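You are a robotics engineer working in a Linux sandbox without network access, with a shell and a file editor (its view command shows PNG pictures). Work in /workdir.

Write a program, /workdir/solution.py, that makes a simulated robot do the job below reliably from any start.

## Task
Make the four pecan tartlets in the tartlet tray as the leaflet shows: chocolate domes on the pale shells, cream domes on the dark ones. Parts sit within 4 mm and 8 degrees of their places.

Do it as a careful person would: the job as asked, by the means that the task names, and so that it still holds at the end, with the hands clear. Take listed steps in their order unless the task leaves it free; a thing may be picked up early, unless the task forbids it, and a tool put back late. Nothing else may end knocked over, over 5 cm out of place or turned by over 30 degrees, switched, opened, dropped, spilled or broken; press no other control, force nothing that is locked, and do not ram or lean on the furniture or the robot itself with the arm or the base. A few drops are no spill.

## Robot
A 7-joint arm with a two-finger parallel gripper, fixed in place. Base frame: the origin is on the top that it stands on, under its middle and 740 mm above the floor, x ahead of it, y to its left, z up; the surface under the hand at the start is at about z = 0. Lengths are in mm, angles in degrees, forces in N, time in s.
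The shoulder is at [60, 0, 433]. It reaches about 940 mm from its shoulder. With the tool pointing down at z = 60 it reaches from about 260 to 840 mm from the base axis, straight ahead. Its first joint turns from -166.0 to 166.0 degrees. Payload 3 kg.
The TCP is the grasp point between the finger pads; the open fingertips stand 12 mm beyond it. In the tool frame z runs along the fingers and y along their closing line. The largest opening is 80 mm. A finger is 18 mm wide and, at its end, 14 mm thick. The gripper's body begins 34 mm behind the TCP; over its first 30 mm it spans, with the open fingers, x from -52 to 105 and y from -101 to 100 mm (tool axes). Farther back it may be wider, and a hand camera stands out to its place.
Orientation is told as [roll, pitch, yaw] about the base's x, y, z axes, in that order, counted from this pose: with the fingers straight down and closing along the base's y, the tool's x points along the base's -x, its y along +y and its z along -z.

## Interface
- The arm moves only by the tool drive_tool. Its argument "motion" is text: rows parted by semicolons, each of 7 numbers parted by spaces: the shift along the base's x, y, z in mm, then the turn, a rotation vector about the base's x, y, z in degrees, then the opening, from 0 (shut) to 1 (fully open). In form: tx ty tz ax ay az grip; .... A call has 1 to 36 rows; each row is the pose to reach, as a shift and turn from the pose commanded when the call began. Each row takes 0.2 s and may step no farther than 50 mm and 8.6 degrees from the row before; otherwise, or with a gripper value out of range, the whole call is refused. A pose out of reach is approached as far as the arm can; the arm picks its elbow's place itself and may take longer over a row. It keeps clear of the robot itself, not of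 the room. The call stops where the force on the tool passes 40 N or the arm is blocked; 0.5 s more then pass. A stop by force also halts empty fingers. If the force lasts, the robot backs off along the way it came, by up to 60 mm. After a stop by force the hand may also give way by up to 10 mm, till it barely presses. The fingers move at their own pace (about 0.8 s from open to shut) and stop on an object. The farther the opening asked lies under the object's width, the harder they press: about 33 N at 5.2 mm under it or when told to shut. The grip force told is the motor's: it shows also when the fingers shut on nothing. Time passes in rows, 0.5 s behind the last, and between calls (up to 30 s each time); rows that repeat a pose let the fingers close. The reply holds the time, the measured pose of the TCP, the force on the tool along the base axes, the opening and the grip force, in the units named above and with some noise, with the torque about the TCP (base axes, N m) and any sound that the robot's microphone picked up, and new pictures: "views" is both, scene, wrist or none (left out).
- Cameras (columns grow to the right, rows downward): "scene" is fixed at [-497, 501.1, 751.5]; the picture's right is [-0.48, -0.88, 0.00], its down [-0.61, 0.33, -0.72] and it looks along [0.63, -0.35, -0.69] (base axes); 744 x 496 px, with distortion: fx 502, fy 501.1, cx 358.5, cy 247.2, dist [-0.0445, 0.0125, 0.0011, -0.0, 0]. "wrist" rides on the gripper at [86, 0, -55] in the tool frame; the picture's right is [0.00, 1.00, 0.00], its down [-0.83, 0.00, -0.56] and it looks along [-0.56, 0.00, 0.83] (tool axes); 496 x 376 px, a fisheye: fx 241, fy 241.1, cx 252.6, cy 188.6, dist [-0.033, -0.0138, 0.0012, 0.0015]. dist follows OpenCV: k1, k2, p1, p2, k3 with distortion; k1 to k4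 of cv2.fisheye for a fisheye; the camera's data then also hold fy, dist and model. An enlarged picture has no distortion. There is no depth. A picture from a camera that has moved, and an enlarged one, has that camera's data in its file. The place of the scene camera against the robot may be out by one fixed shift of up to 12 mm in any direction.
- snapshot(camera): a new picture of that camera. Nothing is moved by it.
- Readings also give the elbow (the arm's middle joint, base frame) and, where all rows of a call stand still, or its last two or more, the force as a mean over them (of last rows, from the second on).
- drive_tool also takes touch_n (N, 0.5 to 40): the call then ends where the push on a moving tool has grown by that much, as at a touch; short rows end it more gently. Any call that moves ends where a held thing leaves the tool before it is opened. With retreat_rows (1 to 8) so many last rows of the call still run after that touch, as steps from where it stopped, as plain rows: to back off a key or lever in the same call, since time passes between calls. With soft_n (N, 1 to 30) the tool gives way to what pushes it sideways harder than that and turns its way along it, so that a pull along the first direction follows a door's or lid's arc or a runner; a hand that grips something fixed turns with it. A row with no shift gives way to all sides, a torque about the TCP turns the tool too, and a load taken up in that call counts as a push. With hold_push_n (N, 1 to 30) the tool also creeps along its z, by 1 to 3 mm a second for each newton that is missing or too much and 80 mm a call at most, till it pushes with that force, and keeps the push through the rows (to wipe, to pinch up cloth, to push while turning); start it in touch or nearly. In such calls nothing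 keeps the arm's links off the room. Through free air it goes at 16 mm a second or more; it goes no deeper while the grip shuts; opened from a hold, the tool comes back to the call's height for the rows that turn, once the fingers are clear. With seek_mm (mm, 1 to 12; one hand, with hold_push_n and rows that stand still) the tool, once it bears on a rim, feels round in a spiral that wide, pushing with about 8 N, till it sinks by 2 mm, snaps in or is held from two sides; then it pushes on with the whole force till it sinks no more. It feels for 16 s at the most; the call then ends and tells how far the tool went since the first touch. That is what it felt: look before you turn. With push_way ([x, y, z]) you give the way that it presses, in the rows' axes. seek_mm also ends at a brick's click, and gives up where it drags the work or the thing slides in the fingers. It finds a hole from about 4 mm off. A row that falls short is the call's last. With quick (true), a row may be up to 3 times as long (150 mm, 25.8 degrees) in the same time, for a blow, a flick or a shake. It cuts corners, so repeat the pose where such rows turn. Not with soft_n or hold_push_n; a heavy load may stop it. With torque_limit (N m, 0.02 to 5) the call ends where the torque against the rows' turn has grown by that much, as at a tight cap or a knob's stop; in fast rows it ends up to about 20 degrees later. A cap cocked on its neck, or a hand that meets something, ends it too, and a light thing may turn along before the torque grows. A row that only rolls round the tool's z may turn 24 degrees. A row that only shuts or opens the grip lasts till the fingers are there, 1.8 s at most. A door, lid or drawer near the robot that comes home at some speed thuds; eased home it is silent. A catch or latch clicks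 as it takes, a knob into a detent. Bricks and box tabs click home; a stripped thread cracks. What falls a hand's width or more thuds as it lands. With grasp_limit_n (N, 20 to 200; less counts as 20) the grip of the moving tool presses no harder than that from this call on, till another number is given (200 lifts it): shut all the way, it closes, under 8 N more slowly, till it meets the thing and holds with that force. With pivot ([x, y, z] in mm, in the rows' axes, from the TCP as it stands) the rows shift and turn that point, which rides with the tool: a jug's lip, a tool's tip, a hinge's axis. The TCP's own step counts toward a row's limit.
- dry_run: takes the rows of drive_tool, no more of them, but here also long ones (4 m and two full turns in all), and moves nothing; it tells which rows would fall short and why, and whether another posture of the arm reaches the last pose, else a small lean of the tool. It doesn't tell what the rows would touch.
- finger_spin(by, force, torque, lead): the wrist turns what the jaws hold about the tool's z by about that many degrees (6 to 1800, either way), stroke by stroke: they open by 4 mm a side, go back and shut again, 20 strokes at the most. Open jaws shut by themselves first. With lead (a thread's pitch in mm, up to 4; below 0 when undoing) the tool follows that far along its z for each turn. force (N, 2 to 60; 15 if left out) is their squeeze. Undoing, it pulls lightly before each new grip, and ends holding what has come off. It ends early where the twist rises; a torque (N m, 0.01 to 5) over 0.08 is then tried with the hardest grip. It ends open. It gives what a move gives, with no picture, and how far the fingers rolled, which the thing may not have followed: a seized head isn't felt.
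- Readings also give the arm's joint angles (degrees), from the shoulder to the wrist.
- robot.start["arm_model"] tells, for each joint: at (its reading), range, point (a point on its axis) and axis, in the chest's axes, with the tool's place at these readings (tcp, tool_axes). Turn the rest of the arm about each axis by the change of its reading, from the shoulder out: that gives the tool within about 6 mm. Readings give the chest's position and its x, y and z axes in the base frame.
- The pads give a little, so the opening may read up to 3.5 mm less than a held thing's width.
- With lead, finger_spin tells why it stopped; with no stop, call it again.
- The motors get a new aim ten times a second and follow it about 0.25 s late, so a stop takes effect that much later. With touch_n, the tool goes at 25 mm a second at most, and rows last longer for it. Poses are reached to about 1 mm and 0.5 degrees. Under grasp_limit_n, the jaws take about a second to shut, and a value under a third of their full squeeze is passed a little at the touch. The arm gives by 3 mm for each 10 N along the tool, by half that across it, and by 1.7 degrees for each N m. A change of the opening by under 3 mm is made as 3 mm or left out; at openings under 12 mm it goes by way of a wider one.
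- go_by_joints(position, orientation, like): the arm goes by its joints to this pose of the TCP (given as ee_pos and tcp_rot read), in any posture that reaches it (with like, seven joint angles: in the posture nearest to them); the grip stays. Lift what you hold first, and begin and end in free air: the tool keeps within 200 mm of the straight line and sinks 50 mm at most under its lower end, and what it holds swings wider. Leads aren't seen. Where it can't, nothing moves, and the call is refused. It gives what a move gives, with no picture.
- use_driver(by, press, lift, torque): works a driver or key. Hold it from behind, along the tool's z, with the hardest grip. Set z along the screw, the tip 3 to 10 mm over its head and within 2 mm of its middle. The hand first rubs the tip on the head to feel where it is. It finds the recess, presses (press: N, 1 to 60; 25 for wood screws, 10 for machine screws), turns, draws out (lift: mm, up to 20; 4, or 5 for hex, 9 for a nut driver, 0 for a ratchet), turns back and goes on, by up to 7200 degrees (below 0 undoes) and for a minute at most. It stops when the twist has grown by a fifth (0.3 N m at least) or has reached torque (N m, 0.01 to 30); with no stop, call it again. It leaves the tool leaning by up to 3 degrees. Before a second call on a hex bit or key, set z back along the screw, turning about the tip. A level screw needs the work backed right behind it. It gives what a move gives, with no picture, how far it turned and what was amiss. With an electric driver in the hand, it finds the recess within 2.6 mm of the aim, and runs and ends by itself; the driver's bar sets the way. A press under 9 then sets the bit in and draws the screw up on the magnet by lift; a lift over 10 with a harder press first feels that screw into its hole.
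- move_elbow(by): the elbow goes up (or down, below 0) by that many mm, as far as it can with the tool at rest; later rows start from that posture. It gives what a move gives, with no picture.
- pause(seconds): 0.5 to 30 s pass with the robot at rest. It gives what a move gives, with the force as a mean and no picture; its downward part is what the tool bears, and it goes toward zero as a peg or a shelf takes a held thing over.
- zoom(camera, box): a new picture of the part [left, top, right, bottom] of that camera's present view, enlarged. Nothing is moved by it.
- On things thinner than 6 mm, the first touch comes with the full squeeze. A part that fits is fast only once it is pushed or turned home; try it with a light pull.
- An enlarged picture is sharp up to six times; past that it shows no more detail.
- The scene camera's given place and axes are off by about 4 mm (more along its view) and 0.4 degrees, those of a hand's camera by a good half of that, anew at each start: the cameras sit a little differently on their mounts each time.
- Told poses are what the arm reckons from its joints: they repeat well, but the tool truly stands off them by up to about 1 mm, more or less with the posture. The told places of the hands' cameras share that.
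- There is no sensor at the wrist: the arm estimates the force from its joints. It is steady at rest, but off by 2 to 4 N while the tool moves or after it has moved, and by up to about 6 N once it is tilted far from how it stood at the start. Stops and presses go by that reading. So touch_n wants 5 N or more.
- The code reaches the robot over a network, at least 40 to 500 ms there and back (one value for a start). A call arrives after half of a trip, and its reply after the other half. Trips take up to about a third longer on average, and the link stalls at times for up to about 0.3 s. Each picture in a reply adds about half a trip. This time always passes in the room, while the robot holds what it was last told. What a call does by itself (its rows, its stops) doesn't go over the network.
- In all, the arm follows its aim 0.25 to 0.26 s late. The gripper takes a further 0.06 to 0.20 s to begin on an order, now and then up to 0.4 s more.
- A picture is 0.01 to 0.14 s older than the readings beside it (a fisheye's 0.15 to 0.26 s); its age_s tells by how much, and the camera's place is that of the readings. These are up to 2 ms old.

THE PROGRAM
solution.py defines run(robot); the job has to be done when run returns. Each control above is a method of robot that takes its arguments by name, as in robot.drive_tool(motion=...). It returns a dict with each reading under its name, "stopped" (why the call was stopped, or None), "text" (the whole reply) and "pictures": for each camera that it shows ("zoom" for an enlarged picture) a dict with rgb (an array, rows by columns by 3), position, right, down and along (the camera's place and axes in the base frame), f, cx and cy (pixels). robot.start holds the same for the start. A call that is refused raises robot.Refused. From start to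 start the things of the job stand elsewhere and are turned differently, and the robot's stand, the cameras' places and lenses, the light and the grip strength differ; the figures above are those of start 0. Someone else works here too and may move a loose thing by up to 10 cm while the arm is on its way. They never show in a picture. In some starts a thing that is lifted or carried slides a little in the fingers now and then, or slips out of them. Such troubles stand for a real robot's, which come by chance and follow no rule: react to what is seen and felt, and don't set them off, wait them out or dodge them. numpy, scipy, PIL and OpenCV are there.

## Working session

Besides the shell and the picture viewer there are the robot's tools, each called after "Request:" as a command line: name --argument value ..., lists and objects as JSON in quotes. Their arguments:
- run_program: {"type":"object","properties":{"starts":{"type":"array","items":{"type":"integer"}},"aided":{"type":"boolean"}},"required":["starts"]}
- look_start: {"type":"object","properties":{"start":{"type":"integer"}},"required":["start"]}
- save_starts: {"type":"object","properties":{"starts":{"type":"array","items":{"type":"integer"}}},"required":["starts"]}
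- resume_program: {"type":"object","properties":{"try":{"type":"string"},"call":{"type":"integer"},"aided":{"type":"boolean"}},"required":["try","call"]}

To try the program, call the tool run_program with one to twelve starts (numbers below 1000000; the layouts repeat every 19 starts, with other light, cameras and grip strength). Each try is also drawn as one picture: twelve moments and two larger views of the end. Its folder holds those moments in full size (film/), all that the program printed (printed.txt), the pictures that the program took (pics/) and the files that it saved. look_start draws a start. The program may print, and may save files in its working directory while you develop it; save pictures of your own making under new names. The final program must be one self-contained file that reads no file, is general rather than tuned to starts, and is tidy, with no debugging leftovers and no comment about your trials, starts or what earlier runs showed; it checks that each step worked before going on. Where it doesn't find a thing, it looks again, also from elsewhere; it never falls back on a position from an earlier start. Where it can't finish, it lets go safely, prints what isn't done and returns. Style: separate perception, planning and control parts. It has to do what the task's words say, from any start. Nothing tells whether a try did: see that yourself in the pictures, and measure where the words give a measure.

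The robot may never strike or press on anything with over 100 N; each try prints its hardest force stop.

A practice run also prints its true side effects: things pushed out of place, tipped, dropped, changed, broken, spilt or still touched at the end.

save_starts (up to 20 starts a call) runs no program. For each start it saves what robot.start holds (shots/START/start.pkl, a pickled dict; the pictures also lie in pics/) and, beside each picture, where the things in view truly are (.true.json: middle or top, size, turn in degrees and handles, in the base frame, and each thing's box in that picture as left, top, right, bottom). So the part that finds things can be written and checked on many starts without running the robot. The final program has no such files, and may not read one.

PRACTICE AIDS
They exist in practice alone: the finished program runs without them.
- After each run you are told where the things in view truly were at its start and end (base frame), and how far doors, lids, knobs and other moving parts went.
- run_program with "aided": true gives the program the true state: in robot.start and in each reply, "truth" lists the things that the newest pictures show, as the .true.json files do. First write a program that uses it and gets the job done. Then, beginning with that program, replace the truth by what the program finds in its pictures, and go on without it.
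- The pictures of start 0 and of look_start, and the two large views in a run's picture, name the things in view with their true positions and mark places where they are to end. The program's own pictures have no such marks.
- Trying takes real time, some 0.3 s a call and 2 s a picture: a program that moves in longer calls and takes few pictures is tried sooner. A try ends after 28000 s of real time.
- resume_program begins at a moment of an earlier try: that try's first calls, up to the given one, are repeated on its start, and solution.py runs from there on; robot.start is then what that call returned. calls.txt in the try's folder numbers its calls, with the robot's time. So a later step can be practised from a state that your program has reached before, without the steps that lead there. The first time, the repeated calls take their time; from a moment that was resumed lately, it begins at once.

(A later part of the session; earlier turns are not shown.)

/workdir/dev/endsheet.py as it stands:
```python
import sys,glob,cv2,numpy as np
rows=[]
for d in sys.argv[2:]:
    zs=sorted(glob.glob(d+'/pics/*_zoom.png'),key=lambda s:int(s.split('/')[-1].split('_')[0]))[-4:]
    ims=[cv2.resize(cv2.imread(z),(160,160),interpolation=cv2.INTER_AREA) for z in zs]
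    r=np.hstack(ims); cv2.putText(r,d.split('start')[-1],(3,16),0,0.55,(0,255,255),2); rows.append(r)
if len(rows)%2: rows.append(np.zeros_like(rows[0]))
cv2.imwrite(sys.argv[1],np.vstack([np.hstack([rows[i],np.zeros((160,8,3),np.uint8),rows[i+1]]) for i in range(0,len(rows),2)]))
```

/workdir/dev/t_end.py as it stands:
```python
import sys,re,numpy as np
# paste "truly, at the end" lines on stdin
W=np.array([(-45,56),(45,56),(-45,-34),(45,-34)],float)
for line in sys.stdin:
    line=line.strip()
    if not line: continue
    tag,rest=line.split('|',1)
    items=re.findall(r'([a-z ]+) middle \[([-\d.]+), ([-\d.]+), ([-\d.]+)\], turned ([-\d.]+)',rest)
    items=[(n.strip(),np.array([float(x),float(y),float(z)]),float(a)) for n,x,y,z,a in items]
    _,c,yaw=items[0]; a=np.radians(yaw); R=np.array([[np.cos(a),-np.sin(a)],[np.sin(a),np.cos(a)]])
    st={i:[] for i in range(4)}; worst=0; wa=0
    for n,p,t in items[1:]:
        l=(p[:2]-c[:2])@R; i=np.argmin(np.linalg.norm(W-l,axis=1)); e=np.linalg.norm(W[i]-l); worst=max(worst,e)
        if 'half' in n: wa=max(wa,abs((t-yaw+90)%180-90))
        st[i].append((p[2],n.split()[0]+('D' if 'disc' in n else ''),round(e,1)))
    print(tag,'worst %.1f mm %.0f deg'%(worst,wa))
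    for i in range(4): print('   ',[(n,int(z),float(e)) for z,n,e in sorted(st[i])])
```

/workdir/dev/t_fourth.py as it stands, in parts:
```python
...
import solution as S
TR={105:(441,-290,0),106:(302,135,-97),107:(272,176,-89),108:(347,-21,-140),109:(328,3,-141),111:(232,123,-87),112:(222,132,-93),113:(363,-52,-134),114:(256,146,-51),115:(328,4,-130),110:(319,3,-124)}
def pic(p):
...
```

```bash
cd /workdir && python dev/t_end.py <<'E'
116|tartlet tray middle [313.0, 131.0, 8.0], turned -97.0 degrees; plain tartlet shell middle [364.0, 80.0, 17.0], turned 4.0 degrees; pecan filling disc middle [285.0, 180.0, 19.0], turned 174.0 degrees; chocolate dome middle [284.0, 180.0, 35.0], turned -90.0 degrees; pecan half middle [273.0, 90.0, 49.0], turned -97.0 degrees; cocoa tartlet shell middle [374.0, 169.0, 17.0], turned -63.0 degrees; pecan filling disc middle [374.0, 169.0, 19.0], turned -176.0 degrees; bourbon cream dome middle [275.0, 91.0, 35.0], turned 32.0 degrees; pecan half middle [284.0, 181.0, 49.0], turned -97.0 degrees; cocoa tartlet shell middle [274.0, 90.0, 17.0], turned -10.0 degrees; pecan filling disc middle [363.0, 80.0, 19.0], turned 131.0 degrees; bourbon cream dome middle [374.0, 170.0, 35.0], turned 37.0 degrees; pecan half middle [364.0, 79.0, 49.0], turned 83.0 degrees; plain tartlet shell middle [284.0, 179.0, 17.0], turned 125.0 degrees; pecan filling disc middle [274.0, 90.0, 19.0], turned -25.0 degrees; chocolate dome middle [362.0, 80.0, 35.0], turned 122.0 degrees
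117|tartlet tray middle [233.0, 141.0, 8.0], turned -95.0 degrees; plain tartlet shell middle [203.0, 188.0, 17.0], turned 29.0 degrees; pecan filling disc middle [293.0, 180.0, 19.0], turned 73.0 degrees; chocolate dome middle [205.0, 189.0, 35.0], turned -160.0 degrees; pecan half middle [196.0, 98.0, 49.0], turned -95.0 degrees; cocoa tartlet shell middle [293.0, 181.0, 17.0], turned -77.0 degrees; pecan filling disc middle [285.0, 92.0, 19.0], turned -102.0 degrees; bourbon cream dome middle [196.0, 98.0, 35.0], turned 125.0 degrees; pecan half middle [204.0, 188.0, 49.0], turned -95.0 degrees; cocoa tartlet shell middle [195.0, 98.0, 17.0], turned -139.0 degrees; pecan filling disc middle [196.0, 99.0, 19.0], turned 25.0 degrees; bourbon cream dome middle [294.0, 180.0, 35.0], turned 79.0 degrees; pecan half middle [285.0, 91.0, 49.0], turned -95.0 degrees; plain tartlet shell middle [284.0, 91.0, 17.0], turned -76.0 degrees; pecan filling disc middle [204.0, 189.0, 19.0], turned -84.0 degrees; chocolate dome middle [285.0, 92.0, 35.0], turned -175.0 degrees
118|tartlet tray middle [367.0, -36.0, 8.0], turned 45.0 degrees; plain tartlet shell middle [358.0, -91.0, 17.0], turned 120.0 degrees; pecan filling disc middle [296.0, -27.0, 19.0], turned -118.0 degrees; chocolate dome middle [359.0, 35.0, 35.0], turned -86.0 degrees; pecan half middle [296.0, -27.0, 49.0], turned -136.0 degrees; cocoa tartlet shell middle [422.0, -28.0, 17.0], turned -73.0 degrees; pecan filling disc middle [422.0, -29.0, 19.0], turned -63.0 degrees; bourbon cream dome middle [296.0, -28.0, 35.0], turned -21.0 degrees; pecan half middle [359.0, -91.0, 49.0], turned -135.0 degrees; cocoa tartlet shell middle [295.0, -26.0, 17.0], turned 120.0 degrees; pecan filling disc middle [359.0, -91.0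, 19.0], turned -50.0 degrees; bourbon cream dome middle [423.0, -29.0, 35.0], turned -69.0 degrees; pecan half middle [360.0, 36.0, 49.0], turned 44.0 degrees; plain tartlet shell middle [358.0, 36.0, 17.0], turned -109.0 degrees; pecan filling disc middle [359.0, 35.0, 19.0], turned 42.0 degrees; chocolate dome middle [358.0, -92.0, 35.0], turned -65.0 degrees
119|tartlet tray middle [239.0, 131.0, 8.0], turned -88.0 degrees; plain tartlet shell middle [296.0, 87.0, 17.0], turned -39.0 degrees; pecan filling disc middle [293.0, 177.0, 19.0], turned -145.0 degrees; chocolate dome middle [296.0, 87.0, 35.0], turned -161.0 degrees; pecan half middle [204.0, 175.0, 49.0], turned -88.0 degrees; cocoa tartlet shell middle [205.0, 85.0, 17.0], turned -50.0 degrees; pecan filling disc middle [205.0, 85.0, 19.0], turned -18.0 degrees; bourbon cream dome middle [205.0, 84.0, 35.0], turned -69.0 degrees; pecan half middle [205.0, 85.0, 49.0], turned -89.0 degrees; cocoa tartlet shell middle [293.0, 177.0, 17.0], turned -60.0 degrees; pecan filling disc middle [296.0, 86.0, 19.0], turned -84.0 degrees; bourbon cream dome middle [293.0, 177.0, 35.0], turned 92.0 degrees; pecan half middle [293.0, 176.0, 49.0], turned 91.0 degrees; plain tartlet shell middle [204.0, 175.0, 17.0], turned -147.0 degrees; pecan filling disc middle [205.0, 175.0, 19.0], turned -160.0 degrees; chocolate dome middle [205.0, 175.0, 35.0], turned 138.0 degrees
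120|tartlet tray middle [272.0, 222.0, 8.0], turned -89.0 degrees; plain tartlet shell middle [329.0, 179.0, 17.0], turned -97.0 degrees; pecan filling disc middle [329.0, 179.0, 19.0], turned 65.0 degrees; chocolate dome middle [239.0, 266.0, 35.0], turned 123.0 degrees; pecan half middle [239.0, 176.0, 49.0], turned -88.0 degrees; cocoa tartlet shell middle [239.0, 176.0, 17.0], turned 8.0 degrees; pecan filling disc middle [239.0, 266.0, 19.0], turned 124.0 degrees; bourbon cream dome middle [239.0, 176.0, 35.0], turned -10.0 degrees; pecan half middle [238.0, 267.0, 49.0], turned -89.0 degrees; cocoa tartlet shell middle [327.0, 268.0, 17.0], turned -160.0 degrees; pecan filling disc middle [239.0, 177.0, 19.0], turned 22.0 degrees; bourbon cream dome middle [328.0, 268.0, 35.0], turned 152.0 degrees; pecan half middle [330.0, 178.0, 49.0], turned 91.0 degrees; plain tartlet shell middle [237.0, 266.0, 17.0], turned -94.0 degrees; pecan filling disc middle [328.0, 269.0, 19.0], turned 152.0 degrees; chocolate dome middle [330.0, 178.0, 35.0], turned -163.0 degrees
121|tartlet tray middle [274.0, 28.0, 8.0], turned -87.0 degrees; plain tartlet shell middle [332.0, -14.0, 17.0], turned 169.0 degrees; pecan filling disc middle [331.0, -15.0, 19.0], turned -143.0 degrees; chocolate dome middle [333.0, -14.0, 35.0], turned -139.0 degrees; pecan half middle [238.0, 72.0, 49.0], turned -86.0 degrees; cocoa tartlet shell middle [327.0, 76.0, 17.0], turned 54.0 degrees; pecan filling disc middle [239.0, 71.0, 19.0], turned -48.0 degrees; bourbon cream dome middle [327.0, 75.0, 35.0], turned 27.0 degrees; pecan half middle [242.0, -18.0, 49.0], turned -86.0 degrees; cocoa tartlet shell middle [241.0, -19.0, 17.0], turned 20.0 degrees; pecan filling disc middle [241.0, -19.0, 19.0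], turned -86.0 degrees; bourbon cream dome middle [241.0, -19.0, 35.0], turned -161.0 degrees; pecan half middle [326.0, 75.0, 49.0], turned 94.0 degrees; plain tartlet shell middle [238.0, 72.0, 17.0], turned 52.0 degrees; pecan filling disc middle [326.0, 76.0, 19.0], turned -150.0 degrees; chocolate dome middle [238.0, 72.0, 35.0], turned 68.0 degrees
122|tartlet tray middle [270.0, 144.0, 8.0], turned -87.0 degrees; plain tartlet shell middle [328.0, 102.0, 17.0], turned 139.0 degrees; pecan filling disc middle [325.0, 192.0, 19.0], turned 122.0 degrees; chocolate dome middle [329.0, 102.0, 35.0], turned -140.0 degrees; pecan half middle [235.0, 187.0, 49.0], turned -87.0 degrees; cocoa tartlet shell middle [324.0, 192.0, 17.0], turned -30.0 degrees; pecan filling disc middle [239.0, 98.0, 19.0], turned 40.0 degrees; bourbon cream dome middle [238.0, 99.0, 35.0], turned 84.0 degrees; pecan half middle [238.0, 99.0, 49.0], turned -88.0 degrees; cocoa tartlet shell middle [238.0, 97.0, 17.0], turned -147.0 degrees; pecan filling disc middle [328.0, 102.0, 19.0], turned 150.0 degrees; bourbon cream dome middle [325.0, 192.0, 35.0], turned -69.0 degrees; pecan half middle [325.0, 191.0, 49.0], turned 93.0 degrees; plain tartlet shell middle [235.0, 186.0, 17.0], turned 30.0 degrees; pecan filling disc middle [236.0, 187.0, 19.0], turned -172.0 degrees; chocolate dome middle [235.0, 188.0, 35.0], turned -24.0 degrees
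123|tartlet tray middle [245.0, 176.0, 8.0], turned -90.0 degrees; plain tartlet shell middle [300.0, 131.0, 17.0], turned 164.0 degrees; pecan filling disc middle [301.0, 220.0, 19.0], turned -59.0 degrees; chocolate dome middle [211.0, 221.0, 35.0], turned -129.0 degrees; pecan half middle [211.0, 131.0, 49.0], turned -90.0 degrees; cocoa tartlet shell middle [301.0, 221.0, 17.0], turned 12.0 degrees; pecan filling disc middle [301.0, 131.0, 19.0], turned -99.0 degrees; bourbon cream dome middle [211.0, 131.0, 35.0], turned -179.0 degrees; pecan half middle [211.0, 221.0, 49.0], turned -90.0 degrees; cocoa tartlet shell middle [211.0, 130.0, 17.0], turned 4.0 degrees; pecan filling disc middle [210.0, 131.0, 19.0], turned -179.0 degrees; bourbon cream dome middle [300.0, 220.0, 35.0], turned 162.0 degrees; pecan half middle [300.0, 132.0, 49.0], turned -90.0 degrees; plain tartlet shell middle [210.0, 220.0, 17.0], turned 35.0 degrees; pecan filling disc middle [210.0, 221.0, 19.0], turned -94.0 degrees; chocolate dome middle [300.0, 131.0, 35.0], turned -93.0 degrees
E
sed -i 's/110:(319,3,-124)}/110:(319,3,-124),116:(313,131,-97),117:(233,141,-95),118:(367,-36,45),119:(239,131,-88),120:(272,222,-89),121:(274,28,-87),122:(270,144,-87),123:(245,176,-90)}/' dev/t_fourth.py
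python dev/t_fourth.py runs/053_start*; python dev/endsheet.py /workdir/dev/end053.png runs/052_start110 runs/053_start*
cat runs/05[123]_start1*/printed.txt | sed -E 's/[0-9.]+ mm.*//' | sort | uniq -c; grep -l slipped runs/05[123]_start1*/printed.txt | wc -l; md5sum solution.py runs/053_start123/solution.py
```

```text
116 worst 1.4 mm 0 deg
    [('cocoa', 17, 0.2), ('pecanD', 19, 0.2), ('bourbon', 35, 1.2)]
    [('plain', 17, 1.0), ('pecanD', 19, 0.5), ('chocolate', 35, 1.2), ('pecan', 49, 1.0)]
    [('plain', 17, 1.1), ('pecanD', 19, 0.3), ('chocolate', 35, 0.8), ('pecan', 49, 1.4)]
    [('cocoa', 17, 0.5), ('pecanD', 19, 0.5), ('bourbon', 35, 1.3), ('pecan', 49, 0.9)]
117 worst 2.0 mm 0 deg
    [('cocoa', 17, 0.3), ('pecanD', 19, 1.0), ('bourbon', 35, 1.6)]
    [('plain', 17, 0.9), ('pecanD', 19, 0.7), ('chocolate', 35, 0.7), ('pecan', 49, 0.3)]
    [('plain', 17, 0.8), ('pecanD', 19, 1.0), ('chocolate', 35, 2.0), ('pecan', 49, 1.2)]
    [('cocoa', 17, 1.2), ('pecanD', 19, 0.8), ('bourbon', 35, 1.4), ('pecan', 49, 1.4)]
118 worst 2.3 mm 1 deg
    [('cocoa', 17, 2.3), ('pecanD', 19, 1.3), ('bourbon', 35, 0.5), ('pecan', 49, 1.3)]
    [('plain', 17, 1.4), ('pecanD', 19, 0.5), ('chocolate', 35, 0.5), ('pecan', 49, 1.0)]
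    [('plain', 17, 1.5), ('pecanD', 19, 0.9), ('chocolate', 35, 1.2), ('pecan', 49, 0.9)]
    [('cocoa', 17, 0.9), ('pecanD', 19, 1.2), ('bourbon', 35, 0.8)]
119 worst 2.1 mm 1 deg
    [('cocoa', 17, 1.0), ('pecanD', 19, 1.0), ('bourbon', 35, 1.0), ('pecan', 49, 2.0)]
    [('plain', 17, 1.1), ('pecanD', 19, 2.1), ('chocolate', 35, 1.1)]
    [('plain', 17, 0.6), ('pecanD', 19, 1.6), ('chocolate', 35, 1.6), ('pecan', 49, 0.6)]
    [('cocoa', 17, 1.6), ('pecanD', 19, 1.6), ('bourbon', 35, 1.8), ('pecan', 49, 1.6)]
120 worst 1.8 mm 1 deg
    [('cocoa', 17, 0.2), ('pecanD', 19, 1.3), ('bourbon', 35, 0.8)]
    [('plain', 17, 1.0), ('pecanD', 19, 1.0), ('chocolate', 35, 1.2), ('pecan', 49, 1.2)]
    [('plain', 17, 0.5), ('pecanD', 19, 1.8), ('chocolate', 35, 1.8), ('pecan', 49, 1.0)]
    [('cocoa', 17, 0.5), ('pecanD', 19, 0.6), ('bourbon', 35, 0.5), ('pecan', 49, 0.5)]
121 worst 1.8 mm 1 deg
    [('cocoa', 17, 0.6), ('pecanD', 19, 1.6), ('bourbon', 35, 1.0), ('pecan', 49, 1.8)]
    [('plain', 17, 0.3), ('pecanD', 19, 1.6), ('chocolate', 35, 0.7)]
    [('plain', 17, 0.9), ('pecanD', 19, 1.3), ('chocolate', 35, 0.9), ('pecan', 49, 0.9)]
    [('cocoa', 17, 1.4), ('pecanD', 19, 1.4), ('bourbon', 35, 1.4), ('pecan', 49, 0.8)]
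122 worst 2.3 mm 1 deg
    [('cocoa', 17, 0.5), ('pecanD', 19, 1.4), ('bourbon', 35, 1.4), ('pecan', 49, 1.7)]
    [('plain', 17, 0.3), ('pecanD', 19, 0.3), ('chocolate', 35, 0.7)]
    [('plain', 17, 1.7), ('pecanD', 19, 2.3), ('chocolate', 35, 1.6), ('pecan', 49, 1.3)]
    [('cocoa', 17, 0.5), ('pecanD', 19, 0.9), ('bourbon', 35, 1.8), ('pecan', 49, 1.8)]
123 worst 1.4 mm 0 deg
    [('cocoa', 17, 0.0), ('pecanD', 19, 1.0), ('bourbon', 35, 1.4)]
    [('plain', 17, 1.0), ('pecanD', 19, 0.0), ('chocolate', 35, 1.0), ('pecan', 49, 1.4)]
    [('plain', 17, 1.4), ('pecanD', 19, 1.0), ('chocolate', 35, 0.0), ('pecan', 49, 0.0)]
    [('cocoa', 17, 1.0), ('pecanD', 19, 1.0), ('bourbon', 35, 0.0), ('pecan', 49, 0.0)]
116 1.1mm/0.4deg(1.00) 0.5mm/0.0deg(1.00) 1.6mm/0.2deg(0.97) 0.6mm/0.4deg(1.00)
117 1.4mm/0.3deg(0.99) 1.0mm/0.4deg(0.98) 0.9mm/0.6deg(0.98) 1.4mm/0.0deg(1.00)
118 0.8mm/0.7deg(1.00) 0.3mm/0.2deg(1.00) 0.9mm/0.0deg(0.99) 0.4mm/0.2deg(0.99)
119 2.1mm/0.7deg(0.99) 0.6mm/0.3deg(1.00) 0.2mm/0.6deg(1.00) 1.6mm/1.1deg(1.00)
120 1.0mm/0.2deg(1.00) 0.8mm/0.4deg(0.99) 0.8mm/0.1deg(1.00) 0.2mm/0.0deg(1.00)
121 2.3mm/0.5deg(1.00) 1.3mm/0.2deg(0.99) 0.9mm/0.3deg(0.98) 1.5mm/0.4deg(1.00)
122 1.3mm/0.2deg(1.00) 0.5mm/0.0deg(1.00) 0.4mm/0.2deg(0.98) 0.8mm/0.4deg(1.00)
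123 2.1mm/0.1deg(0.98) 2.3mm/0.0deg(0.99) 0.9mm/0.5deg(1.00) 0.7mm/0.0deg(1.00)
      7 a chocolate dome sits 
      1 a chocolate dome slipped out of the fingers
      1 a cream dome is not where it was seen
      1 a cream dome sits 
      1 a cream dome slipped out of the fingers
      2 a dark shell is not where it was seen
      2 a filling disc is not where it was seen
      2 a filling disc slipped out of the fingers
      3 a pale shell is not where it was seen
      2 a pale shell slipped out of the fingers
      1 a pecan half sits 
      3 a pecan half slipped out of the fingers
      1 the fingers met something at a pecan half
8
5f2f0cfc67e566c99589719d53da552c  solution.py
5f2f0cfc67e566c99589719d53da552c  runs/053_start123/solution.py
```

View /workdir/dev/end053.png

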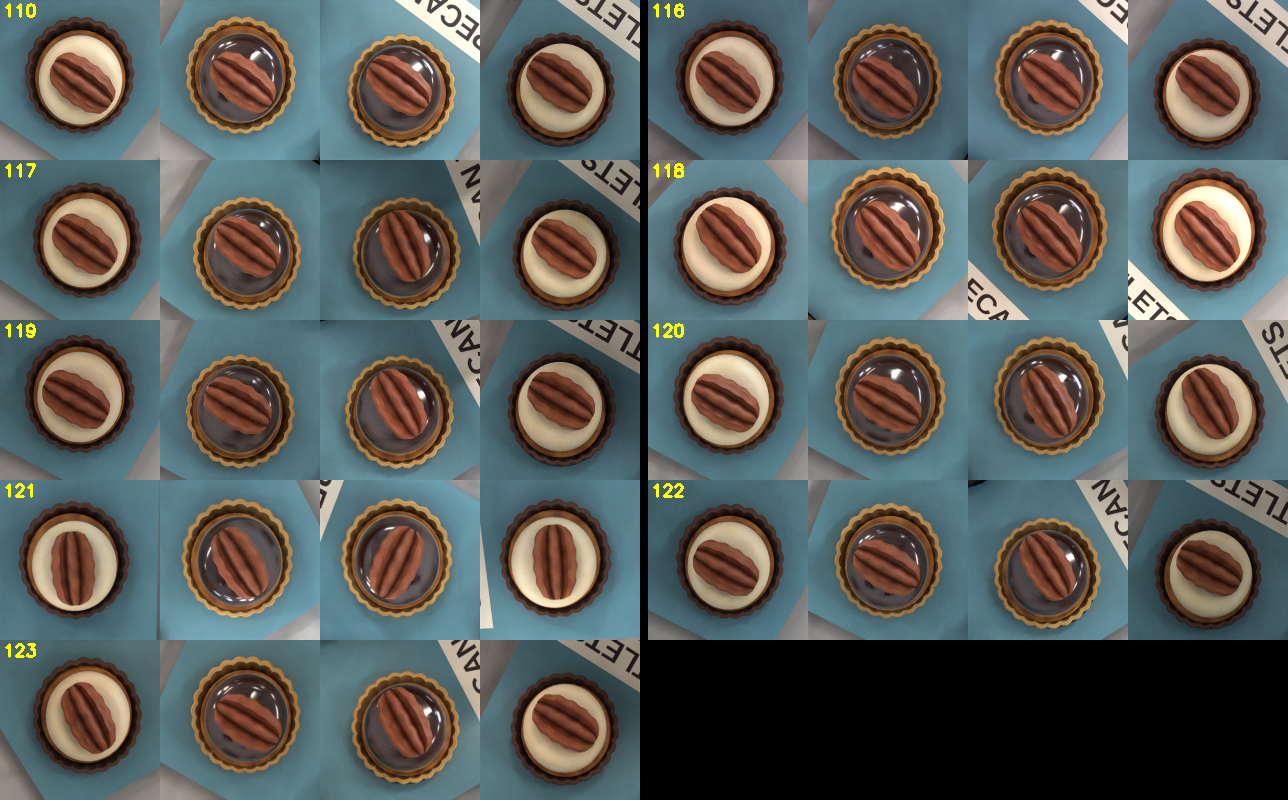

